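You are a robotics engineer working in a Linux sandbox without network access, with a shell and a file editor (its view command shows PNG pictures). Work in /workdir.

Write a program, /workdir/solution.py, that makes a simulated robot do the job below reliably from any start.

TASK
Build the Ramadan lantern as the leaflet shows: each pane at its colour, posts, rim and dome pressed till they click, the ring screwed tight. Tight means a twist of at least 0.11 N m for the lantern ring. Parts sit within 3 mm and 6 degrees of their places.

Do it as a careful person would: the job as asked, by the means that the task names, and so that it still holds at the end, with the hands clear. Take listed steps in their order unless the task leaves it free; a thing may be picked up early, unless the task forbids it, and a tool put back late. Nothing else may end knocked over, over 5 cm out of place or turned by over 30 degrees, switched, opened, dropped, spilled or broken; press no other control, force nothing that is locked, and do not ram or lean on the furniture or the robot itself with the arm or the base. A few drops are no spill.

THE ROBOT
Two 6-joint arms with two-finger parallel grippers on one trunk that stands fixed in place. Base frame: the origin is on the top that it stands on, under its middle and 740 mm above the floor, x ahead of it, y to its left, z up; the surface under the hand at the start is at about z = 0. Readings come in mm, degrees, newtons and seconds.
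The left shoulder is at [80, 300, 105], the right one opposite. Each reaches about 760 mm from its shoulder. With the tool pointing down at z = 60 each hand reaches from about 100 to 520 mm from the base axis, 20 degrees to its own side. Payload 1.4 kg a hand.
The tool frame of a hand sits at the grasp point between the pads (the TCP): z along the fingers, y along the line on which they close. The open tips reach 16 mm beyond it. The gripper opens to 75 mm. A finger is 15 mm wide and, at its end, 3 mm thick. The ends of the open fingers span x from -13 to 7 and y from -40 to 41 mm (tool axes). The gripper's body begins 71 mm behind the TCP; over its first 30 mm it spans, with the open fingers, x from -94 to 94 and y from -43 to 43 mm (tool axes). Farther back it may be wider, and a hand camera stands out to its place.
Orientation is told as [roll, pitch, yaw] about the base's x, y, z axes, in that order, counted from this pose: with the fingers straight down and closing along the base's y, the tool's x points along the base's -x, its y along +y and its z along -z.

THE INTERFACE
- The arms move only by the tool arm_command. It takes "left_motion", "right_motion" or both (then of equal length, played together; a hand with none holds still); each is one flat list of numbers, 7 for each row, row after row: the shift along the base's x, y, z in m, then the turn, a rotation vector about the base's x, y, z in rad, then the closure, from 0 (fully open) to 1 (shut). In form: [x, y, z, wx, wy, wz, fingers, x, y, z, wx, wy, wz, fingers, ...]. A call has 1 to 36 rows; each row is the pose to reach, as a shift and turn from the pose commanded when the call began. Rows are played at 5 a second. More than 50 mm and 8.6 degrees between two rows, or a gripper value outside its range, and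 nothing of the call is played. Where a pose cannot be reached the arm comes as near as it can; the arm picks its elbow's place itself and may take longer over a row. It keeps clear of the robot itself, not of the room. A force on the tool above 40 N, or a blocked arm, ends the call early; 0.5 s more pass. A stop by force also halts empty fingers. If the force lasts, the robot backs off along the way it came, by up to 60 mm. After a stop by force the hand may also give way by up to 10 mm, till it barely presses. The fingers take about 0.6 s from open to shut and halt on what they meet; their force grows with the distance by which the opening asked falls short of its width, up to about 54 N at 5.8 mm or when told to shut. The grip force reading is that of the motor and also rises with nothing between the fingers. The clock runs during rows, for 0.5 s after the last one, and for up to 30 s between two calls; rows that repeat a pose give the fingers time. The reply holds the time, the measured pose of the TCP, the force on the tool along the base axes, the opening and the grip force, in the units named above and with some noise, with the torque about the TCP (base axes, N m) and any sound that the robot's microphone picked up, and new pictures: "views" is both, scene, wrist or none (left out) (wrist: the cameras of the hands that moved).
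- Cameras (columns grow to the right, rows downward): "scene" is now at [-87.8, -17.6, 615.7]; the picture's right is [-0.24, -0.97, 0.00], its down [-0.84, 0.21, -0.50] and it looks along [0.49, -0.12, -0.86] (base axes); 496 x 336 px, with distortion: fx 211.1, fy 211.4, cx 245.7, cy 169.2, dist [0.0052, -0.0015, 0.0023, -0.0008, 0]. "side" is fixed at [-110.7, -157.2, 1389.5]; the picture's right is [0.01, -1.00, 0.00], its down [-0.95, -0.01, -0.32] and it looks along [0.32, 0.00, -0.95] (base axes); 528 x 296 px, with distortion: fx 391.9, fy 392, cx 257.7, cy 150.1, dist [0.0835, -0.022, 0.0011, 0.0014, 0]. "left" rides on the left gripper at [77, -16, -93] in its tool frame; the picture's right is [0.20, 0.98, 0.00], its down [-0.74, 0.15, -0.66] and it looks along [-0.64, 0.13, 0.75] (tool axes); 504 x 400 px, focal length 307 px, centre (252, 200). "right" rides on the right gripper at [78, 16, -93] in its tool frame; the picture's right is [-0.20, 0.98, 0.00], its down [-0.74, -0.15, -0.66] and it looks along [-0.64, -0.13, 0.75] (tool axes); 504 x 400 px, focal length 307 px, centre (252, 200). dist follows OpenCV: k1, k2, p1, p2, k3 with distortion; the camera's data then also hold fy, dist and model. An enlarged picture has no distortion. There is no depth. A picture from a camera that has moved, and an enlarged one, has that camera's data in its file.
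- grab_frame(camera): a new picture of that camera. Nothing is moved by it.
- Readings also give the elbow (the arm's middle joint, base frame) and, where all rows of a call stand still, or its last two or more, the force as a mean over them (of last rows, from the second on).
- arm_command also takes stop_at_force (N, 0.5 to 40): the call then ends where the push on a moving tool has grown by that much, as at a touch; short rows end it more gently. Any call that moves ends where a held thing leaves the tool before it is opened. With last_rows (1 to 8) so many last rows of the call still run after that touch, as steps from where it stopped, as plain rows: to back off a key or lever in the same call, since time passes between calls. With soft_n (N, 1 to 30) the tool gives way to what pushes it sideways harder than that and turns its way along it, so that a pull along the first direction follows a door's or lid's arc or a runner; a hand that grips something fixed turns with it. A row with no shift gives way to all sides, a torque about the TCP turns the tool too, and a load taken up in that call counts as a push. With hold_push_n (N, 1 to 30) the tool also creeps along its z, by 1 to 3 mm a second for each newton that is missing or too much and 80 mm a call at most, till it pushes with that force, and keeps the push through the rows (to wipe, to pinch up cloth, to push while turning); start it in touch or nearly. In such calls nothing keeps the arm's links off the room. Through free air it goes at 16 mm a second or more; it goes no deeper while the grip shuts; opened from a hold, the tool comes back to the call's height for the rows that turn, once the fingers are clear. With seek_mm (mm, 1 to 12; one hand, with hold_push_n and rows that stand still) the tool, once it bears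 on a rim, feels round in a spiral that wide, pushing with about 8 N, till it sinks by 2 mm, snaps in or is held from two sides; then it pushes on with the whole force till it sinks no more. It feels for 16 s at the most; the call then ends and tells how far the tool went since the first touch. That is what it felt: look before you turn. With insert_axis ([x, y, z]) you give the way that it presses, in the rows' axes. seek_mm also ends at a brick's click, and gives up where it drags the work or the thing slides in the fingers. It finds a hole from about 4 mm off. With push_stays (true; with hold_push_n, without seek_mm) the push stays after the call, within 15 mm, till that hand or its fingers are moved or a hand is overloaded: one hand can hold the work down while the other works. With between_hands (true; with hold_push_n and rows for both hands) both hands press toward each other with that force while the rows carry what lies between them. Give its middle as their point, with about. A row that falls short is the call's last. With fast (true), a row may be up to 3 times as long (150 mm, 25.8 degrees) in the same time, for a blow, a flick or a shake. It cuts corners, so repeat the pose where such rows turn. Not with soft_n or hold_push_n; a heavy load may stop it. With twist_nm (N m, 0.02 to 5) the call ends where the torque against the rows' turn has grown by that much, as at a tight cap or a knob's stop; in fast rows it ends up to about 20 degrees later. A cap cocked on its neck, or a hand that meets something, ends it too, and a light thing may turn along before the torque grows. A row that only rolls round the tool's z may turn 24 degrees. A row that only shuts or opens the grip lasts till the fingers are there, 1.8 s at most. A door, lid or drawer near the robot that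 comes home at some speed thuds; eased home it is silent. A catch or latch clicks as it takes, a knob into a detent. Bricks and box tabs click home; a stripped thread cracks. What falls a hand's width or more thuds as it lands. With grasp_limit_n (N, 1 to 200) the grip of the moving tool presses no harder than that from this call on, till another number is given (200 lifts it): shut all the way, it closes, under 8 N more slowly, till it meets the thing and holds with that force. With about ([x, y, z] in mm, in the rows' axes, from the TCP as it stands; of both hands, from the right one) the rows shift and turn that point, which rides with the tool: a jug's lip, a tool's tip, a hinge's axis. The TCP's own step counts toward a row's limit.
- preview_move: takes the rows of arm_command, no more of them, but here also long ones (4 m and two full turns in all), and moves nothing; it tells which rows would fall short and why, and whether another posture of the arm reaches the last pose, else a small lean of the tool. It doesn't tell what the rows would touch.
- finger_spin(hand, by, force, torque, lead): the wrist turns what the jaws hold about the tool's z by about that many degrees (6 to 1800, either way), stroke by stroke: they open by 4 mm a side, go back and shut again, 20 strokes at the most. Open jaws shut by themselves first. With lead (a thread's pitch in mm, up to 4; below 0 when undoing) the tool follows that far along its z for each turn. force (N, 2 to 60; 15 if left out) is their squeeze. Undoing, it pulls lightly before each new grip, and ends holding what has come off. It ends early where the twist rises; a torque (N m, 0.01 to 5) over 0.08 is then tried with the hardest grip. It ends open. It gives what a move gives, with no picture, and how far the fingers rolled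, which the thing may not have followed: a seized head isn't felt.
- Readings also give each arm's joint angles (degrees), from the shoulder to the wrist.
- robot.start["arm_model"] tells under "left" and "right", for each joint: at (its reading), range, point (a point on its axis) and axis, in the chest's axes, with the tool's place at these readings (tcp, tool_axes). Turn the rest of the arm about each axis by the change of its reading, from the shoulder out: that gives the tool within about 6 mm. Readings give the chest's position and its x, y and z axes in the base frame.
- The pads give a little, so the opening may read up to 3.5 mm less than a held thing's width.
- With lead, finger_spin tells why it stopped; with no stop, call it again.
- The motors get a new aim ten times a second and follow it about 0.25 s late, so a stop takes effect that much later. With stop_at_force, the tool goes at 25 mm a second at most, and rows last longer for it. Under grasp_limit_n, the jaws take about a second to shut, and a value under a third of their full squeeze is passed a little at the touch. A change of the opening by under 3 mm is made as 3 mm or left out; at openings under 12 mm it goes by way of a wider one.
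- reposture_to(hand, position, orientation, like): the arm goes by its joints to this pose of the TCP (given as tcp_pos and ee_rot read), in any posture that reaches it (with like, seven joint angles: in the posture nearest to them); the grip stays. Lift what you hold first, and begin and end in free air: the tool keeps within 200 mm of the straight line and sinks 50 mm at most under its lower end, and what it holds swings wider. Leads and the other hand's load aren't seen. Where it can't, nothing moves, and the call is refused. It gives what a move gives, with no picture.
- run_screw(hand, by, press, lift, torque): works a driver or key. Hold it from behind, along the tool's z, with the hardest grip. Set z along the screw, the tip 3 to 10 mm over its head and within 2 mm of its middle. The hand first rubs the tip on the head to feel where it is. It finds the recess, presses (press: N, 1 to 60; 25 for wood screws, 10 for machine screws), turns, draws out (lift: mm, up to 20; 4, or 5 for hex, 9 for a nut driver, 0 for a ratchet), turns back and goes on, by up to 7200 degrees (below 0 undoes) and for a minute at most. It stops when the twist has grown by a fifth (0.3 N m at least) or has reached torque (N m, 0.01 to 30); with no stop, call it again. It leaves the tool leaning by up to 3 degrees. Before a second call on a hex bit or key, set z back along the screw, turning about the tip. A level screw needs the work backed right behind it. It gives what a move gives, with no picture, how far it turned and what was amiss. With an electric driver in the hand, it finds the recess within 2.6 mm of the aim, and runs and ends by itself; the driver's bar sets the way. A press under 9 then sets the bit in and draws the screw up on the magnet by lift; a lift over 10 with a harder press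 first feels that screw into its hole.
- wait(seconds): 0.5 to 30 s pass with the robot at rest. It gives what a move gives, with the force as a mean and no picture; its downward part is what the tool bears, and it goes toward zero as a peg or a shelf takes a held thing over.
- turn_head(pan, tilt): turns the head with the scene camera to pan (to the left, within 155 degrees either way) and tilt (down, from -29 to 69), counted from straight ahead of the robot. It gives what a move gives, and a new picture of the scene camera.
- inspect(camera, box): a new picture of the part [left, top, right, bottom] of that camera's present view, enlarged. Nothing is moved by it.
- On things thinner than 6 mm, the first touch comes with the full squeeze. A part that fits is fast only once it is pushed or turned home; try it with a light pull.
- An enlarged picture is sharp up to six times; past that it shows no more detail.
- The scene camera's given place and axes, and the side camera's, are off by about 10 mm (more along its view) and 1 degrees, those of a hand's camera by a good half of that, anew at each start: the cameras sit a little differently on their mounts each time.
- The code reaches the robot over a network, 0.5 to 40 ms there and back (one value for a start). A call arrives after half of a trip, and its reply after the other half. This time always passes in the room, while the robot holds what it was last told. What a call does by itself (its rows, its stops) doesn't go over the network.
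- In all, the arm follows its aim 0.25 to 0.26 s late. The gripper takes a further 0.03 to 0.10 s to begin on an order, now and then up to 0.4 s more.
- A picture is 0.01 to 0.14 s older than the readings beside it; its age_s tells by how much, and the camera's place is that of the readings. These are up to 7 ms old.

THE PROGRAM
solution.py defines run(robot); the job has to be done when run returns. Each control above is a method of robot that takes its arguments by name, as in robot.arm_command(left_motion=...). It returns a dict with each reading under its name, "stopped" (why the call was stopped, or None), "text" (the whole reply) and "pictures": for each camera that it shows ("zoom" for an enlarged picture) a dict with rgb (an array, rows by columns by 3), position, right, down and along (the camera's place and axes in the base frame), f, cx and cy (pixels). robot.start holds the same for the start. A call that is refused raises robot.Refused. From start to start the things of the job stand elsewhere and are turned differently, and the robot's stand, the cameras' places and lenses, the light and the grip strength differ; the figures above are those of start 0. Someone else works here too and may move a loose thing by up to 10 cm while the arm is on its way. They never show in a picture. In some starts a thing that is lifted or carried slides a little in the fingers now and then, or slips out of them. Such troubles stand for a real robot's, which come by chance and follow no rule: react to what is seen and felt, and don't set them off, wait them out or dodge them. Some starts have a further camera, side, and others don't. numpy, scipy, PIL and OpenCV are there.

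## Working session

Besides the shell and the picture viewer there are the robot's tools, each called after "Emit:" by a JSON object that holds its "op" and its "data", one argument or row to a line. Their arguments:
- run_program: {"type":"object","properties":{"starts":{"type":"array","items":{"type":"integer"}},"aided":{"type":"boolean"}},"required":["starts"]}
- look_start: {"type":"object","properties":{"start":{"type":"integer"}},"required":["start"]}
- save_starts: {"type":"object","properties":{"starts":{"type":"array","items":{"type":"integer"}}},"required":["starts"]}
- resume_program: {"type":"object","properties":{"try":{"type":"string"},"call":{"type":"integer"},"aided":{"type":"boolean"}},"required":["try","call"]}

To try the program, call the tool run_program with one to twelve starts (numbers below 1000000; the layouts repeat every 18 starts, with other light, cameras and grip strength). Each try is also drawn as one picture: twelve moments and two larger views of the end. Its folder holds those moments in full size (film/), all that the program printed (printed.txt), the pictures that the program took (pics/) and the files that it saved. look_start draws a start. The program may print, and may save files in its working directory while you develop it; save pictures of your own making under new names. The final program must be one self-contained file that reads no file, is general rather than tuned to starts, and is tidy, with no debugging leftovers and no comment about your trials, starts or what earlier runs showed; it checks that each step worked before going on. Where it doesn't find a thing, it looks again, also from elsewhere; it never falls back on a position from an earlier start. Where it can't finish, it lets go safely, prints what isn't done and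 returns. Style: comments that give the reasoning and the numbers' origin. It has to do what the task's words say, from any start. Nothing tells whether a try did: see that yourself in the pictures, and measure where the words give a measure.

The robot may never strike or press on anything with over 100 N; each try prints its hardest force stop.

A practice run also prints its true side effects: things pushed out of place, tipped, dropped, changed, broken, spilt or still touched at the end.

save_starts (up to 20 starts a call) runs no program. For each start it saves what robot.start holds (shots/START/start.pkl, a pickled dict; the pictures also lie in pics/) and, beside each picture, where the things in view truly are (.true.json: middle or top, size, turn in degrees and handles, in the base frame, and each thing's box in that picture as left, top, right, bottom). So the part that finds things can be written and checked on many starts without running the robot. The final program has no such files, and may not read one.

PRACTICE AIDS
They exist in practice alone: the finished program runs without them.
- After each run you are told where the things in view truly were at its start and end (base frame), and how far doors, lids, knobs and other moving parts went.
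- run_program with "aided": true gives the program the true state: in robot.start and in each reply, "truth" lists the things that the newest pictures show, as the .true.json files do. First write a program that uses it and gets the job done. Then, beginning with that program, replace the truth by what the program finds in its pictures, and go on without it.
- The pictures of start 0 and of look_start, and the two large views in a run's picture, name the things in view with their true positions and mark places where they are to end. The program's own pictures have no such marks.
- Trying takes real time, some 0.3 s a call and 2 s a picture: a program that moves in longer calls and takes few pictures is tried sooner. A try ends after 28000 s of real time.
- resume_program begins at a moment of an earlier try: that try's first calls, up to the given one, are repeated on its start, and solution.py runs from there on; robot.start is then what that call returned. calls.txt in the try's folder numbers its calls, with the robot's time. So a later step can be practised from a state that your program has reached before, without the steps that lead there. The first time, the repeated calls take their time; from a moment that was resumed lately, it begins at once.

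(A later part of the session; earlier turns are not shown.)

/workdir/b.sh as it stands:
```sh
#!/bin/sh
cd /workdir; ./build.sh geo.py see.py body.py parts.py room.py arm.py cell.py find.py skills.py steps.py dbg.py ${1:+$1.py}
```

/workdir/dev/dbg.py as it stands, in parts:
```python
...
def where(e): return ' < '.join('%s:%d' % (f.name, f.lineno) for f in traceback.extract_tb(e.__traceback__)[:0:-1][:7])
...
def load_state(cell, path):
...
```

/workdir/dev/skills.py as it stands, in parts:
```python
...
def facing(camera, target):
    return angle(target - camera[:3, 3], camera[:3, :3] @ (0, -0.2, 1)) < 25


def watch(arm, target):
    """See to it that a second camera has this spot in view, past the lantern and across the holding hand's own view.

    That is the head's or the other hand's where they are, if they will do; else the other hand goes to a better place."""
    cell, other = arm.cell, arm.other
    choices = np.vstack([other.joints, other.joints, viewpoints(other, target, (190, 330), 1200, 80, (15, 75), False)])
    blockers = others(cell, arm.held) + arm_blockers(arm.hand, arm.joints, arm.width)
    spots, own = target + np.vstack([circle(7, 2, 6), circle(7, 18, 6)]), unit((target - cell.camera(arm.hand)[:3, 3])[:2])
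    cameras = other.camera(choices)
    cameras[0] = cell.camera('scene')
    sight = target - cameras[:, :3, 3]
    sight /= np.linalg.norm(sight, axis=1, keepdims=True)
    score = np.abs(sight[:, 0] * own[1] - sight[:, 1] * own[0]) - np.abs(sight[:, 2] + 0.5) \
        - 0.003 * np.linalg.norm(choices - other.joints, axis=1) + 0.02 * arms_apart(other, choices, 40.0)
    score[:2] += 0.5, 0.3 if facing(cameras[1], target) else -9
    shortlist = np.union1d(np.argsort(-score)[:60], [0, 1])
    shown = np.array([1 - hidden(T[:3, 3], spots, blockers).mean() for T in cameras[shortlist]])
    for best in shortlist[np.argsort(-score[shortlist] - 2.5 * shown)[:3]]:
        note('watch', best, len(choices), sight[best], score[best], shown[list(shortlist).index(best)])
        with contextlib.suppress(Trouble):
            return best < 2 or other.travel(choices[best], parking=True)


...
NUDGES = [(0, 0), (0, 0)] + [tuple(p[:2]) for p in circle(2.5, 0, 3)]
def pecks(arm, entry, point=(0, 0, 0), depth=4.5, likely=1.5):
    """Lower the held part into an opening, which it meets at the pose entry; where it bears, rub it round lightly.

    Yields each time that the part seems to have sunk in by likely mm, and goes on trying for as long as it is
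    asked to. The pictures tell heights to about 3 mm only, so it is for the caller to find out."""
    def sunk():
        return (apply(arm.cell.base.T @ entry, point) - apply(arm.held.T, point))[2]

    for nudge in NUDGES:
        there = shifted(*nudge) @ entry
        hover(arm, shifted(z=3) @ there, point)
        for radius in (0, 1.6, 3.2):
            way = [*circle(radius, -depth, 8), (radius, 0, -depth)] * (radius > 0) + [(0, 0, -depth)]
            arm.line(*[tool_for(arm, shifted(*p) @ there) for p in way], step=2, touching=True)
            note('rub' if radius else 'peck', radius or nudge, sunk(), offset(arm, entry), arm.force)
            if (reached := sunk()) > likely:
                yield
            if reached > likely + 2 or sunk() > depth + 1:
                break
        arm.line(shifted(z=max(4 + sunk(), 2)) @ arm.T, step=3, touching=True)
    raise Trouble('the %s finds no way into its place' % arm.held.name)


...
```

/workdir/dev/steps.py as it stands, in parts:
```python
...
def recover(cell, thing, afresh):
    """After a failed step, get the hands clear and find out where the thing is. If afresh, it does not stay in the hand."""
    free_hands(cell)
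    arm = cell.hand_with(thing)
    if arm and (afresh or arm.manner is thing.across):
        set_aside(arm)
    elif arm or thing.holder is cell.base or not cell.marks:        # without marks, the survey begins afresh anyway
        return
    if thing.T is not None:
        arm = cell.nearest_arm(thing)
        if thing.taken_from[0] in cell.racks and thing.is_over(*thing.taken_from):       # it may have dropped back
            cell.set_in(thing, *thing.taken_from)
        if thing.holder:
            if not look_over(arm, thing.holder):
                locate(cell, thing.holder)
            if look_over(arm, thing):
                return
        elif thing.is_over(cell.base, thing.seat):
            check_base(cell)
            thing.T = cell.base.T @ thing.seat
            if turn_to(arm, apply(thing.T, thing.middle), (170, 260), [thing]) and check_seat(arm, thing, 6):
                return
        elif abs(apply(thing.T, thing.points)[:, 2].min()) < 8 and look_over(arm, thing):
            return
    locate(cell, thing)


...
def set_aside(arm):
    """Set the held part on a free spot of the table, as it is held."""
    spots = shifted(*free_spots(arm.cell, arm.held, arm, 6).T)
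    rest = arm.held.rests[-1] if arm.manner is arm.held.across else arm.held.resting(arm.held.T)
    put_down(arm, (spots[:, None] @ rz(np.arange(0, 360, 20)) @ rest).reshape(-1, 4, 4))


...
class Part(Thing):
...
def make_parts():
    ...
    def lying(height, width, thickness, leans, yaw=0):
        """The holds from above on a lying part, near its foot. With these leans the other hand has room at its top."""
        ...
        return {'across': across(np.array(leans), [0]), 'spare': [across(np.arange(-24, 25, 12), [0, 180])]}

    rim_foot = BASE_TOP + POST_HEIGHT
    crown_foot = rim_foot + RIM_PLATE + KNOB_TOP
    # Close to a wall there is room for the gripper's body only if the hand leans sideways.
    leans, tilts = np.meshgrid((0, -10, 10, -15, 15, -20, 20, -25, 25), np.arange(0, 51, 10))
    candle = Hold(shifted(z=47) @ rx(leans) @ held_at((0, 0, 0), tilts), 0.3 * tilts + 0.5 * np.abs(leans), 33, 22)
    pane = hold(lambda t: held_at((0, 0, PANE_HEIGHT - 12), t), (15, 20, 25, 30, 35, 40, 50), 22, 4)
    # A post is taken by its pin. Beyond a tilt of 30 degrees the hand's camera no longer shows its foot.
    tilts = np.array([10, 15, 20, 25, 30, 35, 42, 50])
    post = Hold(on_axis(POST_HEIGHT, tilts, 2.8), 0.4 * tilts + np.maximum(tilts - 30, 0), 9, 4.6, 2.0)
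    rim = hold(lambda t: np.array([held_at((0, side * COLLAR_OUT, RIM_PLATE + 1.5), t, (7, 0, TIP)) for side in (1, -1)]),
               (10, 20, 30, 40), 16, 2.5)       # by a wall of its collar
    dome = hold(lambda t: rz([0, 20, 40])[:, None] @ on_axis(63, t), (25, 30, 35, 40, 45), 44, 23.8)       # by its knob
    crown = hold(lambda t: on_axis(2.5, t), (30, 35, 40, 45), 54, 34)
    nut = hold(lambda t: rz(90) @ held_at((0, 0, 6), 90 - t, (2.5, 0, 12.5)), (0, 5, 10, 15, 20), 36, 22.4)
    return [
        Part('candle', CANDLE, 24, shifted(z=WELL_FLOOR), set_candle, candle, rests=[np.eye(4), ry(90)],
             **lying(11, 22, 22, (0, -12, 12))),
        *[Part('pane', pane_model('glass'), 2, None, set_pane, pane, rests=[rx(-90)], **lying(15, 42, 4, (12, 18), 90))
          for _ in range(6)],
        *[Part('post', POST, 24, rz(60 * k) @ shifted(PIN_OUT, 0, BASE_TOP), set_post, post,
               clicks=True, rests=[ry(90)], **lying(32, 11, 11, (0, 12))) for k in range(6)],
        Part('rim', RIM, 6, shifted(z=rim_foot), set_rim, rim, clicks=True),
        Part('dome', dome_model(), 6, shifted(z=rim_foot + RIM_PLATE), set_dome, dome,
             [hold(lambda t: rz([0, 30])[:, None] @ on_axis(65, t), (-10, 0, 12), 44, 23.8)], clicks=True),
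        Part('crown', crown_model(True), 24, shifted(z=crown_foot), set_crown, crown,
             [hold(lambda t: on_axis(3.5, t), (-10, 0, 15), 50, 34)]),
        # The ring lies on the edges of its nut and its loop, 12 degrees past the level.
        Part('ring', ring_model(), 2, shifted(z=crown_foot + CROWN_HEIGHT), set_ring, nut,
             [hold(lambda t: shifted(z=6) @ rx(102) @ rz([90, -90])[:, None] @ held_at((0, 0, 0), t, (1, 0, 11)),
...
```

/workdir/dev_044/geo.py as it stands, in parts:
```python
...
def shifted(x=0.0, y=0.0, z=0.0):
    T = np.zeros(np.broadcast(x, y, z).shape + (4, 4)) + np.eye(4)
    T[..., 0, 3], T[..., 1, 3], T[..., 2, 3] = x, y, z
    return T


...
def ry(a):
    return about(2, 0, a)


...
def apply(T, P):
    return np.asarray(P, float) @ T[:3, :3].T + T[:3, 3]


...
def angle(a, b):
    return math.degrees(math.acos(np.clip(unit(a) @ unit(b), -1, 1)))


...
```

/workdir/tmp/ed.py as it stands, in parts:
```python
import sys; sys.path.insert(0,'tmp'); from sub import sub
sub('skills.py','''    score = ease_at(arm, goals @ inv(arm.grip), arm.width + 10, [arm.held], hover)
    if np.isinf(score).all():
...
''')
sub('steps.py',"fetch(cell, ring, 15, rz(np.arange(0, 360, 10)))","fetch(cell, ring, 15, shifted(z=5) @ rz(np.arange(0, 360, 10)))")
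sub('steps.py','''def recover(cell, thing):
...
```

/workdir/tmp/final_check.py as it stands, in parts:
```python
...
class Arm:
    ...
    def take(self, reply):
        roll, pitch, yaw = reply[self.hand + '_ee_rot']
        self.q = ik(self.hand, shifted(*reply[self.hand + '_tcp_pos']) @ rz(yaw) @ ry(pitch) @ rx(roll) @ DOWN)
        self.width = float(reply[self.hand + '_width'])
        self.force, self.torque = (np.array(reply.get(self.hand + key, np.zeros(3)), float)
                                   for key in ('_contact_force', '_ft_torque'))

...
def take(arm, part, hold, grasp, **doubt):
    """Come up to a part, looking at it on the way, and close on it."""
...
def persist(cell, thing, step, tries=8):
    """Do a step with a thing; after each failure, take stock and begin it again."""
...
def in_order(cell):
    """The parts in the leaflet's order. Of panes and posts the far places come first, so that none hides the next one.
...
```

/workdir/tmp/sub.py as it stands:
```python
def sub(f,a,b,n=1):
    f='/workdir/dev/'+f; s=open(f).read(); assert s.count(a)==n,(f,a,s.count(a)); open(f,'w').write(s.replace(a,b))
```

View /workdir/tmp/a.jpg

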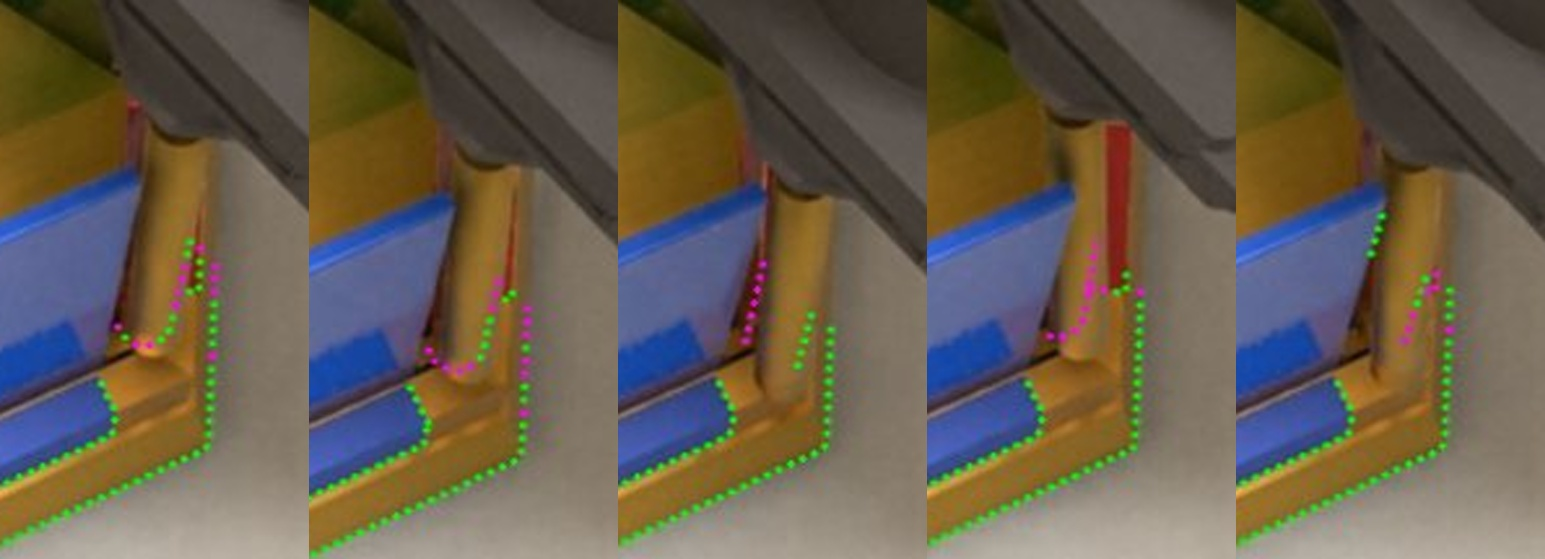

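```bash
cd /workdir; cat dev/arm.py; awk '($1>=744 && $1<=756) || $1>=800' runs/053_start1039/joints.txt | cut -d' ' -f1,8-13,15; sed -n '932,940p;1014,1045p' runs/053_start1039/log.txt | cut -c1-200 | grep -v ' see '
```

```text
# ---------------------------------------------------------------- driving a soft arm
# Both figures were read off the arm: the stiffness from how far it trails under a known push, the
# friction from how far a command has to reverse before a joint follows.

STIFFNESS = np.array([80.0, 80, 80, 10, 10, 10])        # N m per rad
FRICTION = np.array([0.3, 0.5, 0.55, 0.45, 0.42, 0.35])     # degrees
# What is wrong with an arm's readings, as first guess and spread: each joint's offset and play
# (degrees), its flex (degrees per N m), and the camera's seat (mm, degrees).
ERRORS = np.r_[[0.0] * 6, [0.13] * 6, [0, 0.07, 0.03, 0.4, 0.6, 0], [0.0] * 6]
SPREAD = np.r_[[1.5] * 3, [3.0] * 3, [0.08] * 6, [0.01, 0.04, 0.04, 0.2, 0.2, 0.2], [6.0] * 3, [1.0] * 3]
MASSES = ((1, 1.2, (0, 0, 170)), (2, 0.9, (-50, 0, 140)), (3, 0.45, (0, 0, 60)), (5, 0.9, (-35, 0, -110)))


def torques(hand, q, link, point, force):
    """The torque (N m) at each joint from a force (N) on a point of this link."""
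    frames = links(hand, q)
    at = frames[link] @ np.r_[point, 1.0]
    return np.stack([np.sum(f[..., :3, axis] * np.cross(at[..., :3] - f[..., :3, 3], force), -1) * (j <= link)
                     for j, (f, axis) in enumerate(zip(frames[:5] + frames[4:5], (2, 1, 1, 1, 0, 2)))], -1) / 1000


def weight_torques(hand, q):
    return sum(torques(hand, q, link, point, -9.81 * mass * Z) for link, mass, point in MASSES)


def misreading(errors, lag, load):
    """True minus read joint angles; lag (-1 to 1) tells to which side each joint's play is taken up."""
    return errors[:6] - errors[6:12] * lag + errors[12:18] * load


def camera_pose(pic):
    return pose(Rot.from_matrix(np.array([pic['right'], pic['down'], pic['along']]).T).as_matrix(), pic['position'])


class Arm:
    """One arm. All poses and joint angles that go in or come out are true ones, not readings."""

    def __init__(self, cell, hand):
        self.cell, self.hand, self.other = cell, hand, None
        self.errors, self.slack = ERRORS.copy(), 20.0
        self.lag, self.side, self.sag, self.free_sag = np.zeros((4, 6))
        self.closure, self.push, self.shoulder = 0.0, np.zeros(6), np.array([60, 300 * SIDE[hand], 0])
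        self.held = self.grip = self.held_width = None      # what it holds, the pose of that in the tool, the opening
        self.manner = self.planned = None       # the kind of grasp that it holds it with, and the grasp as it was meant
        self.station = PARKED       # the posture in which it waits while the other arm works
        self.balked = np.zeros((0, 6))      # postures beyond which it would not go
        self.take(cell.robot.start)
        self.aim = fk(hand, self.q)
        self.mount = inv(self.aim) @ camera_pose(cell.robot.start['pictures'][hand])

    def take(self, reply):
        roll, pitch, yaw = reply[self.hand + '_ee_rot']
        self.q = ik(self.hand, shifted(*reply[self.hand + '_tcp_pos']) @ rz(yaw) @ ry(pitch) @ rx(roll) @ DOWN)
        self.width = float(reply[self.hand + '_width'])
        self.force, self.torque = (np.array(reply.get(self.hand + key, np.zeros(3)), float)
                                   for key in ('_contact_force', '_ft_torque'))

    @property
    def joints(self):
        return self.q + misreading(self.errors, self.lag, weight_torques(self.hand, self.q) - self.push)

    @property
    def T(self):
        return fk(self.hand, self.joints)

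    def camera(self, joints, errors=None):
        return fk(self.hand, joints) @ self.mount @ small((self.errors if errors is None else errors)[18:])

    def margin(self, joints):
        return margin(joints - self.errors[:6])

    def hold(self, thing, grip):
        self.held, self.grip, self.held_width = thing, grip, self.width

    def load(self):
        return np.c_[apply(self.grip, self.held.skin), np.zeros(len(self.held.skin))] if self.held else None

    def balls(self, joints):
        centres, radii = arm_balls(self.hand, joints, self.width, self.load())
        return centres[0], radii + self.slack

    def torques(self, wrench, point=(0, 0, 0)):
        """The joint torques that put this force (N) and moment (N m), in base axes, on a point of the tool."""
        force, moment = np.asarray(wrench[:3], float), np.asarray(wrench[3:], float)
        moment = moment + np.cross(self.T[:3, :3] @ point, force) / 1000
        return np.r_[force / 1000, moment] @ jacobian(self.hand, self.joints)

    def wrench(self, point=(0, 0, 0)):
        """The force and moment that the joints' springs now put on a point of the tool, beyond their friction."""
        lead = ik(self.hand, self.aim) - self.q - self.sag - FRICTION * self.side
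        return np.linalg.solve(np.array([self.torques(w, point) for w in np.eye(6)]).T, np.radians(lead) * STIFFNESS)

    def relax(self, rows=4, push=np.zeros(6)):
        """Take the push off, or down to this one, where the tool stands."""
        self.follow([self.joints] * rows, push=np.linspace(self.push, push, rows + 1)[1:], touching=True)

    def command(self, motion, **options):
        """Send rows to the arm. Returns None, or why they fell short."""
        reply = self.cell.call('arm_command', **{self.hand + '_motion': motion}, **options)
        if reply['stopped'] or 'out of reach' in reply['text']:
            # The command has been cut back to somewhere unknown. The force reading tells how far it leads.
            lead = np.degrees(self.torques(-np.r_[self.force, self.torque]) / STIFFNESS) * (not reply['stopped'])
            self.aim, self.push = fk(self.hand, self.q + lead), np.zeros(6)
            return reply['stopped'] or 'out of reach'

    def follow(self, path, push=0.0, rest=2, touching=False, leeway=0.8, **options):
        """Play a path of postures, one to a row.

        The command runs ahead of each joint by its friction and by the sag that was last seen in free air.
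        push holds joint torques to exert, for all rows or for each: it is asked for as a lead on the springs."""
        path = np.atleast_2d(path)
        push = np.broadcast_to(push, path.shape)
        sides = [self.side]
        for step in np.diff(np.vstack([self.joints, path]), axis=0):
            sides.append(np.clip(sides[-1] + step / 0.08, -1, 1))
        sides = np.array(sides[1:])
        reads = path - misreading(self.errors, sides, weight_torques(self.hand, path) - push)
        orders = reads + FRICTION * sides + self.sag + np.degrees(push / STIFFNESS)
        orders = np.clip(orders, LIMITS[:, 0] + 0.5, LIMITS[:, 1] - 0.5)
        rows = [ik(self.hand, self.aim)]
        for order in orders:
            parts = int(stride(self.hand, np.array([rows[-1], order]))[0] / 40) + 1
            rows += list(np.linspace(rows[-1], order, parts + 1)[1:])
        rows = fk(self.hand, np.array(rows[1:] + rows[-1:] * rest))
        before = self.q
        for batch in np.array_split(rows, math.ceil(len(rows) / 36)):
            motion = [float(x) for T in batch for x in
                      (*(T[:3, 3] - self.aim[:3, 3]) / 1000, *turn_between(self.aim, T), self.closure)]
            self.aim = batch[-1]
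            why = self.command(motion, **options)
            if why:
                if why == 'out of reach' or 'blocked' in why and not touching:
                    self.balked = np.vstack([self.balked, self.joints])
                raise Stopped('the %s arm fell short: %s' % (self.hand, why))
        # The motors went along the plan, bent so that it ends where they were read; the play trails them.
        went = reads + (self.q - reads[-1]) * np.linspace(0, 1, len(reads) + 1)[1:, None]
        for step in np.diff(np.vstack([before, went]), axis=0):
            self.lag = np.clip(self.lag + step / np.maximum(self.errors[6:12], 0.03), -1, 1)
        self.side, self.push = sides[-1], push[-1]
        if not touching:
            self.sag = np.clip(orders[-1] - self.q - FRICTION * self.side, self.free_sag - leeway, self.free_sag + leeway)

    def travel(self, goal, parking=False):
        """Go to a posture or pose by a free way, slowly where it is tight and at the way's corners."""
        goal = goal if goal.ndim == 1 else ik(self.hand, goal)
        if self.margin(goal) < 0:
            raise Trouble('the %s arm cannot reach its goal' % self.hand)
        if arms_apart(self, np.linspace(self.joints, goal, 8)[1:]).min() < 25 and not parking:
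            self.other.park()
        way, path = route(self, goal), []
        for a, b in zip(way, way[1:]):
            postures, along = leg(self.hand, a, b, 6.0)
            speed = np.minimum(0.6 * clearance(self, postures), 0.7 * np.minimum(along, along[-1] - along))
            rows = np.r_[0, np.cumsum(np.diff(along) / np.clip(speed[1:] + 5, 6, 36))]
            share = np.interp(np.linspace(0, rows[-1], int(rows[-1]) + 2)[1:], rows, np.linspace(0, 1, len(rows)))
            path += list(a + share[:, None] * (b - a))
        self.follow(path, leeway=2.0)
        # The joints sag by a degree at most. Any more means that the robot has shifted its command.
        self.sag = self.free_sag = np.clip(self.sag, -1, 1)
        self.aim = fk(self.hand, self.q + FRICTION * self.side + self.sag)

    def park(self):
        if np.abs(self.joints - self.station).max() > 6:
            self.travel(self.station, parking=True)

    def line(self, *goals, step=5.0, push=0.0, **options):
        """Move the tool straight from pose to pose, so many mm to a row, while the push changes evenly."""
        poses = [self.T]
        for goal in goals:
            start = poses[-1]
            shift, spin = goal[:3, 3] - start[:3, 3], turn_between(start, goal)
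            n = int(max(norm(shift), 100 * norm(spin)) / step) + 1
            poses += [pose(turn(spin * k / n) @ start[:3, :3], start[:3, 3] + shift * k / n) for k in range(1, n + 1)]
        path = ik(self.hand, np.array(poses[1:]))
        if self.margin(path).min() < -2:
            raise Trouble('the %s arm cannot follow a straight line there' % self.hand)
        self.follow(path, np.linspace(self.push, np.broadcast_to(push, 6), len(path) + 1)[1:], **options)

    def settle(self, goal, point=(0, 0, 0), within=0.8, tries=3):
        """Correct in free air until this point of the tool is where the goal pose has it."""
        for k in range(tries):
            if norm(apply(self.T, point) - apply(goal, point)) < within:
                break
            self.line(goal, leeway=0.8 + 0.5 * k)       # it may have to push a loose pane aside

    def fingers(self, opening, gently=False):
        """Set the opening (mm; 0 squeezes, with 15 N if gently) while the arm's command stays as it is."""
        self.closure = float(np.clip(1 - opening / FULL_OPENING, 0, 1))
        self.command([0.0] * 6 + [self.closure], grasp_limit_n=15 if gently else 200)       # such a row waits for the fingers


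744 30.4 -19.4 139.0 39.4 78.3 66.7 2.9
745 30.3 -20.8 134.5 44.7 78.1 66.2 2.9
751 34.6 -46.2 154.7 13.1 62.5 27.9 2.9
754 32.7 -43.7 158.9 1.2 65.4 22.3 2.9
800 26.9 -42.7 169.1 -44.9 73.0 -7.7 2.9
801 26.7 -45.8 164.3 -36.8 73.1 -7.7 2.9
807 26.6 -48.2 158.6 -29.3 73.2 -7.8 2.9
813 27.2 -49.0 153.3 -23.1 72.6 -7.6 2.9
819 26.8 -48.0 147.7 -18.0 72.5 -7.7 2.9
820 26.8 -47.5 141.9 -13.2 72.6 -8.0 2.9
821 27.2 -46.6 135.9 -8.0 72.4 -7.8 2.9
c744 ===== set_part post 3 1037.60 
c750 route 22.00 100 19 4 
c751 watch 0 133 [0.36 -0.1 -0.93] 1.23 1.00 
c752 lantern [0.82 1.08 1.59] [-0.14 -0.23 -0.24] 0.94 66 4.42 
c799 ===== set_part post 4 1103.70 
c800 TROUBLE post the right arm cannot reach its goal travel:1001 < put_down:2037 < set_aside:2047 < recover:1959 
c800 ===== set_part post 5 1106.70 
c806 TROUBLE post the right arm cannot reach its goal travel:1001 < bring:1831 < set_post:2244 < set_part:2574 < guarded:2695 
c806 ===== set_part post 6 1108.90 
c812 TROUBLE post the right arm cannot reach its goal travel:1001 < bring:1831 < set_post:2244 < set_part:2574 < guarded:2695 
c812 ===== set_part post 7 1111.80 
c818 TROUBLE post the right arm cannot reach its goal travel:1001 < bring:1831 < set_post:2244 < set_part:2574 < guarded:2695 
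c818 GAVE UP no success with the post in 8 tries 
```

```bash
cd /workdir; cat > tmp/poststat.py <<'E'
import glob,re,sys,collections
tot=collections.Counter()
for d in sorted(sum([glob.glob('runs/%s_start*'%r) for r in sys.argv[1:]],[])):
    out=[]; cur=None
    for l in open(d+'/log.txt'):
        if '===== set_part' in l:
            cur=dict(p=0,w='?',h='?',t='',f=0,a=l.split()[-2]) if 'set_part post' in l else None
            if cur: out.append(cur)
        if cur is None: continue
        w=l.split()
        if len(w)<3: continue
        if w[1]=='peck': cur['p']+=1
        if w[1]=='press' and w[2]=='12' and w[3]=='False': cur['f']+=1
        if w[1]=='watch': cur['w']='H' if w[2]=='0' else 'o'
        if w[1]=='grasp' and w[2]=='post' and w[3]!='rack': cur['h']=w[3][0]; cur['t']=l.split('[')[1].split()[4]
    print(d[5:], ' '.join('%s%s%s:%d%s'%(c['h'],c['t'],c['w'],c['p'],'!'*c['f']) for c in out))
    for c in out: tot[c['w'],min(c['p'],4)]+=1
print(sorted(tot.items()))
E
python3 tmp/poststat.py 044 051 053
```

```text
044_start1010 r20H:1 r20H:1 r20o:1 r25H:1 l20o:1 l20H:1
044_start1012 r20H:1 r20H:1 r20o:1! l25H:1 l20?:0 ??:0 r30?:0 r30?:0 r30?:0
044_start1013 r25H:1 r25H:4!!!! r20o:1 r25H:1 r25o:1 l25H:2
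044_start1014 r20H:1 r20o:1 r20H:1 r20o:1 l20H:2 l20H:1
044_start1015 r20H:1 r20o:1 r20H:1 r20o:1 l20H:1 l20H:1
044_start1016 
044_start1018 r15H:1 r15H:1 r20o:1 l20o:1 l20o:1 l20H:1
044_start1019 r20H:1 r20o:1! r20H:1 l25H:1 l25H:1 l20H:1
044_start1024 r15H:1 r15o:5 r20H:1 r20o:1 r25o:1 l25H:1
044_start1025 r20H:1 r20H:1 r20o:1 r20H:1 l25H:1 l20H:2
044_start1026 r20H:1 r20o:1 r20H:1 r20o:1 r25H:1 l20H:1
044_start1029 l20o:1 l20o:1 l25o:1 l25H:1 l25H:1 l25H:1
051_start1012 r20H:1 r20o:1 r25H:1 l25H:1 l20H:1 l20H:1
051_start1016 r25H:1 r20o:1 r20H:1 l25H:1 l20H:1 l20H:1!
051_start1027 r20H:1 r20o:2 r20H:1 r20o:1 r25H:1 l25H:1!
051_start1028 r25H:1 r20H:3 r20H:1 r25o:1 r25H:1 l20H:1
051_start1030 r20H:1 r20o:1 r25H:1 l25H:1!! l20H:1 l20H:1
051_start1031 r25H:1 r25o:1 r20H:1 r25o:1 r25o:1 l25H:1
051_start1032 r20H:1 r20o:1 r20H:1 l25H:5!!! ?H:1 r25H:1 l20H:1
051_start1033 r20H:1 r20o:1 r20o:2 r20o:1 r25H:1 l20H:3!!!
051_start1034 r15H:1! r20o:2 r20H:1 l25H:1! l20H:1! l20H:1
051_start1035 r15H:1 r20o:1 r15H:5 r20o:1 r20H:1 l25H:1
051_start1036 r15H:1 r20H:1 r20o:1 l20?:0 l20H:1 l20?:0 l20H:1 l20H:1!
051_start1037 r20H:1 r25H:1 r25o:1 l25H:1 l25H:1 l20H:1
053_start1028 r20H:1 r20H:1 r20o:1 r25H:3!! l20?:0 l15o:1 l15H:1!
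053_start1037 r20H:1 r20o:1 r20H:1 l25H:1 l20H:1 l20H:1
053_start1038 r15H:1 r20H:3! r20o:1 r25H:1 l20H:1 l20H:1
053_start1039 r30H:1 r30H:5!! ?H:5!!!!! ?H:5!!!!! ?H:2! ??:0 ??:0 ??:0 ??:0
053_start1040 r15H:1 r20o:1 r15H:1 r20H:1 r20H:1 l20H:1
053_start1041 r15H:1 r20H:1 r20o:1 l20H:1 l20o:1 l20H:1
053_start1042 r15H:1 r20o:1 r20?:0 r20H:1 r20o:1 l25H:1 l20?:0 r35o:1
053_start1043 r25H:1 r20o:1 r20H:1 r25o:1 r25H:1 l20H:1
053_start1044 r20H:1 r20o:1 r20H:2 r20o:1! r25o:1 l20H:2
053_start1045 r25H:1 r20o:1 r20H:1 r20o:1 r25H:1 l20H:1
053_start1047 l25o:1 l20o:1 l25o:1 l25H:1 l25o:1 l25H:1
053_start1049 r25H:1 r25o:1 r20H:1 r25o:1 r25H:1 l25H:1
[(('?', 0), 14), (('H', 1), 129), (('H', 2), 6), (('H', 3), 4), (('H', 4), 6), (('o', 1), 59), (('o', 2), 3), (('o', 4), 1)]
```

```bash
cd /workdir; grep -n -A12 'def resting' dev/*.py | cut -d- -f3- | cut -c1-170; sed -n '/^def pick_out/,/^def read_marks/p' dev/find.py | head -120; sed -n '/^def viewpoints/,/^def /p' dev/*.py | head -32
```

```text
dev/room.py:36:    def resting(self, T):
        """Turned as in T, with its middle over the origin and its lowest point on the table."""
        points = apply(pose(T), self.points)
        return pose(T, -np.r_[(points.min(0) + points.max(0))[:2] / 2, points[:, 2].min()])

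    def skin(self):
        """Points about 8 mm apart on its edges, which stand for it while it is carried."""
        ends = np.vstack([q.points[ConvexHull(q.points).simplices[:, :2]] for q in self.lumps])
        s = np.linspace(0, 1, 15)[:, None, None]
        points = (s * ends[:, 0] + (1 - s) * ends[:, 1]).reshape(-1, 3)
        return points[np.unique(np.round(points / 8), axis=0, return_index=True)[1]]

def pick_out(cell, thing, views, rests, count=20, grey=None):
    """Check the likeliest places in a closer picture each, and note the thing at the one that fits best."""
    best = (0, None, None)
    for score, guess in candidates(cell, thing, views, rests):
        if score < best[0]:
            break
        found = glance(cell, views[0].name, thing, guess, 8, 12, (1.5, 1.5, 10), np.arange(4, 5 + thing.radius / 25, 4), grey)
        note('candidate', thing.name, score, found.share, found.count)
        if found.good(0.5, count) and not found.one_sided and score * found.share ** 2 > best[0]:
            # The fit was free to leave the table, since the camera's place is unsure; the line of sight leads back to it.
            eye, seen, meant = found.view.o, apply(found.T, thing.middle), apply(guess, thing.middle)
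            spot = eye + (seen - eye) * (meant - eye)[2] / (seen - eye)[2]
            if table_gaps(cell, spot[None] * (1, 1, 0), [thing] + cell.parts_in(thing))[0] > -4:      # else it is a wall's foot
                best = (score * found.share ** 2, shifted(*spot) @ rz(np.degrees(found.x[5])) @ shifted(*-meant) @ guess, found)
    if best[1] is not None:
        cell.put(thing, best[1])
        thing.slack = 3.0
        turn_round(thing, best[2])
    return best[1] is not None


def locate(cell, thing, views=None):
    """Search the table for a thing: with the head, and then with the hands' cameras.

    Meanwhile the hands keep clear of where it stood, since it may only be hidden."""
    before, last = thing.T, TABLE.mean(0) if thing.T is None else thing.T[:3, 3]
    if last[2] > 15 and not thing.is_over(cell.base, thing.seat):       # it has fallen from there
        thing.T = None
    thing.holder, rests = None, thing.rests if thing.maybe_upset else thing.rests[:1]
    floor, cell.floor = cell.floor, 100.0       # it may stand anywhere, so the hands keep above it
    try:
        if not pick_out(cell, thing, views or head_views(cell), rests) \
                and not any(pick_out(cell, thing, views, rests) for views in hand_views(cell, last)):
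            thing.maybe_upset = True
            raise Trouble('the %s is nowhere to be seen' % thing.name)
    finally:
        cell.floor = floor
    if before is not None and thing not in cell.parts and thing.T[:2, 0] @ before[:2, 0] < 0:
        cell.put(thing, thing.T @ rz(180))      # the base and the racks look much the same after half a turn


def find_wall(views, facing_yaw, offsets):
    """The wall that lies in about this direction: it is where the table's grey meets the walls' colour."""
    yaws = facing_yaw + np.arange(-5, 5.1, 1.0)     # the robot does not stand quite square to the table
    scores = np.zeros((len(yaws), len(offsets)))
    for (k, yaw), view in itertools.product(enumerate(yaws), views):
        line = apply(rz(yaw), block(offsets, (0,), (0,))[:, None] + np.arange(-800, 800, 12)[:, None] * Y)
        table, wall, beyond = (sample(view.map(colour), view.project(line + apply(rz(yaw), d * X)))
                               for colour, d in (('table', -4), ('wall', 4), ('wall', 16)))
        scores[k] += np.sum(table * np.minimum(wall, beyond) * view.inside(view.project(line)) * (line[..., 0] > 0), 1)
    k, j = np.unravel_index(np.argmax(scores), scores.shape)
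    note('wall', yaws[k], offsets[j], scores.max())
    # The shade at the wall's foot makes it seem about 4 mm farther off than it is.
    return Thing('wall', WALL, rz(yaws[k]) @ shifted(offsets[j] - 4))


def find_room(cell, views, leaflet, slack):
    """Note the three walls, the leaflet's stand, which is taken to be solid behind the sheet, and the room's rear.

    There a cabinet and a door frame stand at the table's edge, 200 mm behind the robot, in reach of the elbows."""
    cell.walls, whole = [], cell.look('scene')
    if not pick_out(cell, leaflet, [whole], leaflet.rests, 80, whole.grey):     # only the exact grey tells paper from wall
        raise Trouble('the leaflet is not seen')
    sheet = leaflet.points
    cell.walls = [Thing('stand', [Piece(None, np.vstack([sheet, sheet + 150 * X]))], leaflet.T),
                  Thing('rear', WALL, rz(180) @ shifted(170)),
                  *[find_wall(views, way, np.arange(near, 850, 2.0)) for way, near in ((0, 400), (90, 330), (-90, 330))]]
    for wall in cell.walls:
        wall.slack = slack


def colour_scores(view, points, blockers=()):
    """How well those of the points that are in sight match each of the panes' colours."""
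    points = points[~hidden(view.o, points, view.blockers + list(blockers))]
    return [sample(view.map(colour), view.project(points)).sum() / (len(points) + 1) for colour in COLOURS]


def read_marks(cell):
def viewpoints(arm, target, distances, count=500, turns=70.0, tilts=(0, 55), alone=True):
    """Free postures in which this hand's camera has the target in the clear upper part of its picture."""
    chance = np.random.default_rng(1)
    toward = heading(target - arm.shoulder)
    T = rz(toward + chance.uniform(-turns, turns, count)) @ ry(-chance.uniform(*tilts, count)) \
        @ rx(chance.uniform(-0.3, 0.3, count) * turns) @ DOWN
    ahead = apply(arm.mount, chance.uniform(*distances, (count, 1)) * unit((0, -0.3, 1)))
    T[:, :3, 3] = target - np.einsum('nij,nj->ni', T[:, :3, :3], ahead)
    postures = ik(arm.hand, T)
    # Swung round by over 105 degrees, the arm folds up between its shoulder and the mast, where the robot cuts moves short.
    postures = postures[(arm.margin(postures) > 5) & (np.abs(postures[:, 0]) < 105)]
    room = clearance(arm, postures, alone=alone) if len(postures) else np.zeros(0)
    return postures[room > np.clip(0.6 * room.max(initial=0), 2, 12)]


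# ---------------------------------------------------------------- shapes

def circle(r, z, n=36, phase=0.0):
```

```bash
cd /workdir; python3 - <<'E'
import sys; sys.path.insert(0,'tmp')
from sub import sub
sub('skills.py','def watch(arm, target):','def watch(arm, target, head_will_do=True):')
sub('skills.py',"    score[:2] += 0.5, 0.3 if facing(cameras[1], target) else -9","    score[:2] += np.where([head_will_do, facing(cameras[1], target)], (0.5, 0.3), -9)")
sub('skills.py',"""    for nudge in NUDGES:
        there = shifted(*nudge) @ entry
""","""    for tried, nudge in enumerate(NUDGES):
        there = shifted(*nudge) @ entry
        if tried == 1:      # the head looks down steeply, and sees little of gold on gold
            watch(arm, apply(arm.cell.base.T @ entry, point), head_will_do=False)
""")
sub('steps.py',"""    if arm and (afresh or arm.manner is thing.across):
        set_aside(arm)""","""    # A post that has swung in the fingers only swings farther with each try.
    swung = arm and thing.step is set_post and angle(arm.grip[:3, 2], arm.planned[2, :3]) > 8
    if arm and (afresh or swung or arm.manner is thing.across):
        set_aside(arm)""")
sub('steps.py',"clicks=True, rests=[ry(90)], **lying(32","clicks=True, rests=[np.eye(4), ry(90)], **lying(32")
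sub('steps.py',"Beyond a tilt of 30 degrees the hand's camera no longer shows its foot.","Beyond a tilt of 25 degrees the hand's camera may no longer show its foot.")
sub('steps.py',"0.4 * tilts + np.maximum(tilts - 30, 0)","0.4 * tilts + np.maximum(tilts - 25, 0)")
E
grep -n -A3 '^def angle' dev/geo.py; cat dev/t26.py | head -20; ls runs/053_start1039/*.pkl | sed 's/.*\///' | awk -F_ '$1>="m0440" && $1<="m0520" || /^s04/' | tr '\n' ' '; for d in runs/053_start* runs/051_start*; do awk '/=====/{n=$4; p=0} $2=="peck"{p++; if(p==2) printf "%s ", n}' $d/log.txt; done
```

```text
101:def angle(a, b):
102-    return math.degrees(math.acos(np.clip(unit(a) @ unit(b), -1, 1)))
103-
104-
def main(cell):
    import glob
    load_state(cell, glob.glob('/workdir/runs/044_start1013/m0904*')[0]); DBG['draw'] = True
    ring = cell.parts[-1]
    for a in cell.arms.values(): a.take(cell.robot.start)
    def say(*a): print(*map(fmt, a))
    _hold = Arm.hold; n = [0]
    def hold(arm, thing, grip):
        _hold(arm, thing, grip)
        if thing is ring and arm.width < 10:
            n[0] += 1
            if n[0] == 1:
                arm.fingers(0); G = arm.T; side = G[:3, 1]; ahead = np.cross(side, Z); c = cell.clicks
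                for k in (12, 16, 20, 24):
                    for w in (-ahead, ahead):
                        if cell.clicks == c:
                            arm.line(G, step=0.3, push=arm.torques(np.r_[k * w - 8 * Z, 0, 0, 0], (0, 0, 10)), touching=True); d = sixes(inv(G) @ arm.T)
                            arm.line(G, step=2, touching=True); say('push', k, cell.clicks, d, arm.width)
            if n[0] == 4: raise Enough
    Arm.hold = hold
m0440_right_14_6.pkl m0443_right_14_0.pkl m0447_right_14_0.pkl m0451_right_14_0.pkl m0461_right_14_0.pkl m0479_right_13_6.pkl m0482_right_13_0.pkl m0491_right_13_0.pkl m0495_right_13_0.pkl m0504_right_13_0.pkl m0508_right_13_0.pkl m0515_right_13_0.pkl m0520_right_13_0.pkl s0407_post.pkl s0412_post_rack.pkl s0463_post.pkl post blue candle red blue post rim post post post post blue blue red red rim post post blue rim post post rim dome crown post green blue post post post post rim rim 
```

```bash
cd /workdir; cat > dev/t28.py <<'E'
def main(cell):
    import glob
    load_state(cell, glob.glob('/workdir/runs/053_start1039/s0463*')[0])
    for a in cell.arms.values(): a.take(cell.robot.start)
    todo = [p for p in in_order(cell) if p.holder is not cell.base][:2]
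    for part in todo: persist(cell, part, set_part)
    raise Enough
E
./b.sh t28; sed -n '460,466p' runs/053_start1039/calls.txt | cut -c1-120
```

```text
460 711.4 s arm_command
461 713.8 s arm_command
462 713.8 s inspect
463 713.9 s inspect
464 714.5 s inspect
465 714.7 s inspect
466 714.9 s inspect
```

Emit:
{"op": "resume_program", "data": {
  "try": "053_start1039",
  "call": 463
}}

```text
start 1039: the program ran to its end; ended at 833 s after 85 calls; force stops 0; side effects: none; picture: runs/054_start1039/film.png
truly, at the start (base frame, mm): lantern base middle [186.0, -69.0, 19.0], turned 11.0 degrees; lantern candle middle [310.0, -28.0, 29.0], turned 124.0 degrees; red pane middle [392.0, 357.0, 56.0], turned -9.0 degrees; green pane middle [379.0, 278.0, 56.0], turned -9.0 degrees; blue pane middle [367.0, 199.0, 56.0], turned -9.0 degrees; red pane middle [385.0, 318.0, 56.0], turned -9.0 degrees; green pane middle [373.0, 239.0, 56.0], turned -9.0 degrees; blue pane middle [360.0, 160.0, 56.0], turned -9.0 degrees; lantern crown middle [310.0, -143.0, 6.0], turned -81.0 degrees; lantern post middle [450.0, 91.0, 54.0], turned -94.0 degrees; lantern post middle [447.0, 51.0, 54.0], turned -94.0 degrees; lantern post middle [444.0, 11.0, 54.0], turned -94.0 degrees; lantern post middle [442.0, -29.0, 54.0], turned -94.0 degrees; lantern post middle [439.0, -69.0, 54.0], turned -94.0 degrees; lantern post middle [437.0, -109.0, 54.0], turned -94.0 degrees; lantern rim middle [221.0, 149.0, 8.0], turned -86.0 degrees
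truly, at the end (base frame, mm): lantern base middle [185.0, -12.0, 19.0], turned -5.0 degrees; lantern candle middle [184.0, -12.0, 45.0], turned 138.0 degrees; red pane middle [180.0, -57.0, 67.0], turned -5.0 degrees; green pane middle [222.0, -39.0, 67.0], turned -125.0 degrees; blue pane middle [139.0, -33.0, 67.0], turned -65.0 degrees; red pane middle [189.0, 36.0, 67.0], turned -6.0 degrees; green pane middle [144.0, 18.0, 67.0], turned -125.0 degrees; blue pane middle [229.0, 9.0, 67.0], turned -66.0 degrees; lantern crown middle [310.0, -143.0, 6.0], turned -81.0 degrees; lantern post middle [413.0, 107.0, 54.0], turned -87.0 degrees; lantern post middle [415.0, 67.0, 54.0], turned -87.0 degrees; lantern post middle [418.0, 27.0, 54.0], turned -89.0 degrees; lantern post middle [240.0, -17.0, 79.0], turned 1.0 degrees; lantern post middle [152.0, -57.0, 79.0], turned -45.0 degrees; lantern post middle [208.0, -63.0, 79.0], turned -64.0 degrees; lantern rim middle [221.0, 149.0, 8.0], turned -86.0 degrees
ENOUGH
real 1249 sim 833 calls 548 arm 182 pics 31
```

```bash
cd /workdir; grep -E 'peck|rub|press|TROUBLE|=====|TEXT|watch|grasp|LEFT|held|far' runs/054_start1039/log.txt | cut -c1-150
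```

```text
c463 ===== set_part post 0 0 
c468 grasp post right [-4.4 0 107.6 180 30 180.] [37.8 21.6 83.3 49.3 -15.7 -30.] 
c476 at grasp [-0 -2 0.4 0.3 0.1 0.2] 
c479 watch 0 47 [0.36 -0.11 -0.93] 1.21 1.00 
c481   far scene [0.08 -1.54 -0.21] 0.88 126 
c481 held 0 [-0.57 -0.05 1.54] [1.62 -0.45 -0.92] 0.85 115 rel [33.9 62.7 41.7 -2 -0.2 -120.2] 
c484   far scene [-1.39 -1.99 -0.01] 0.83 134 
c484 held 0 [-0.17 -0.02 0.43] [-0.08 0.23 0.05] 0.82 108 rel [25.9 49.7 39.8 -0.1 0.3 -120.2] 
c487 peck [0 0.] -0.36 [-0.25 -0.55 0.46 -0.13 -0.45 0.06] [0.4 -0.2 3.3] 
c488 rub 1.60 3.58 [-0.3 0.6 -3.4 -0.1 -0.2 0.4] [-0.6 0.1 0.] 
c489 press 4 False [-1.97 0.09 0.84 -0.09 -0.25 0.76] [0.1 0.4 5.7] 2.90 
c490 press 12 False [0.3 -0.8 2.5 0 -1.3 0.9] [0.3 0 14.1] 2.90 
c492   far scene [0.9 3.1 -0.3] 0.83 136 
c492 held 0 [0.84 0.12 -0.44] [-1.03 0.48 0.59] 0.87 118 rel [33.1 55 29.9 1.2 -0.5 -119.4] 
c494 watch 9 66 [-0.1 -0.94 -0.32] 0.82 0.33 
c498   far scene [0.11 -1.22 -0.24] 0.84 138 
c499   far left [-0.16 -0.24 -0.42] 0.81 159 
c499 held 0 [-0.1 0.03 0.15] [0.03 0.58 -0.02] 0.77 92 rel [28.6 46.7 42.7 -0.1 0.6 -119.6] 
c499 held 3 [-0.76 -0.06 0.42] [-0.19 -0.69 0.13] 0.87 123 rel [30.2 48.6 42.8 0.1 2.3 -119.6] 
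c502 peck [0 0.] 1.69 [1.3 0.3 -2.1 0.1 -0.4 0.] [1.8 0.8 0.4] 
c503 press 4 False [0.87 0.91 1.61 0.02 -0.69 0.46] [0.3 -0.7 4.8] 2.90 
c504   TEXT ['heard: snap'] 
c504 press 12 True [5.2 1.4 2.7 -0 -1.6 0.8] [1.4 -0.3 13.5] 2.90 
c509   far scene [0.97 -1.7 -0.27] 0.82 141 
c510   far left [0.64 -0.66 -0.44] 0.82 158 
c510 held 0 [-0.4 -1.05 -0.78] [0.13 0.56 0.56] 0.90 147 rel [28.4 49.2 30.5 0.1 0.5 -119.4] 
c510 LEFT post [-0.41 -0.02 0.13 0.09 0.47 0.58] 0.90 147 
c510 ===== set_part post 0 775.70 
c515 grasp post right [-4.4 0 107.6 180 30 180.] [42.3 27.6 74.6 53.3 -17.6 -34.2] 
c523 at grasp [1.6 -1.08 -0.28 0.05 0.05 -0.02] 
c527 watch 70 89 [0.39 -0.81 -0.45] 0.95 1.00 
c530   far scene [0.85 -1.9 -0.76] 0.87 129 
c531   far left [1.93 -1.69 -1.52] 0.77 115 
c531 held 0 [-0.65 -0.44 1.12] [0.03 -0.24 -0.03] 0.99 155 rel [-69.4 2.9 40.8 0.5 0.6 -90.2] 
c534   far scene [0.86 -1.77 -0.7] 0.85 144 
c535   far left [1.98 -1.72 -1.43] 0.78 122 
c535 held 0 [0.38 0.04 0.11] [-0.14 0.53 0.08] 0.84 107 rel [-56.3 1.7 40.4 0.1 0.5 -89.7] 
c538 peck [0 0.] 4.09 [1.6 1.4 -3 0.1 -0.4 0.3] [0.1 0.8 0.1] 
c539 press 4 False [3.7 -0.1 1.6 -0.2 -0.9 0.5] [-0.4 -1.4 6.8] 2.90 
c540   TEXT ['heard: snap'] 
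c540 press 12 True [6.4 -2.8 2.7 -0.9 -1.5 0.7] [0.3 0.8 15.3] 2.90 
c545   far scene [0.91 -1.75 -0.58] 0.89 156 
c546   far left [1.96 -1.69 -1.5] 0.77 128 
c546 held 0 [0.14 0.81 -0.67] [0.34 -0.26 -0.78] 0.81 105 rel [-55.5 -0.9 30.4 0.4 -0.4 -90.9] 
c546 LEFT post [0.86 0.92 -0.03 0.4 -0.38 -0.86] 0.81 105 
```

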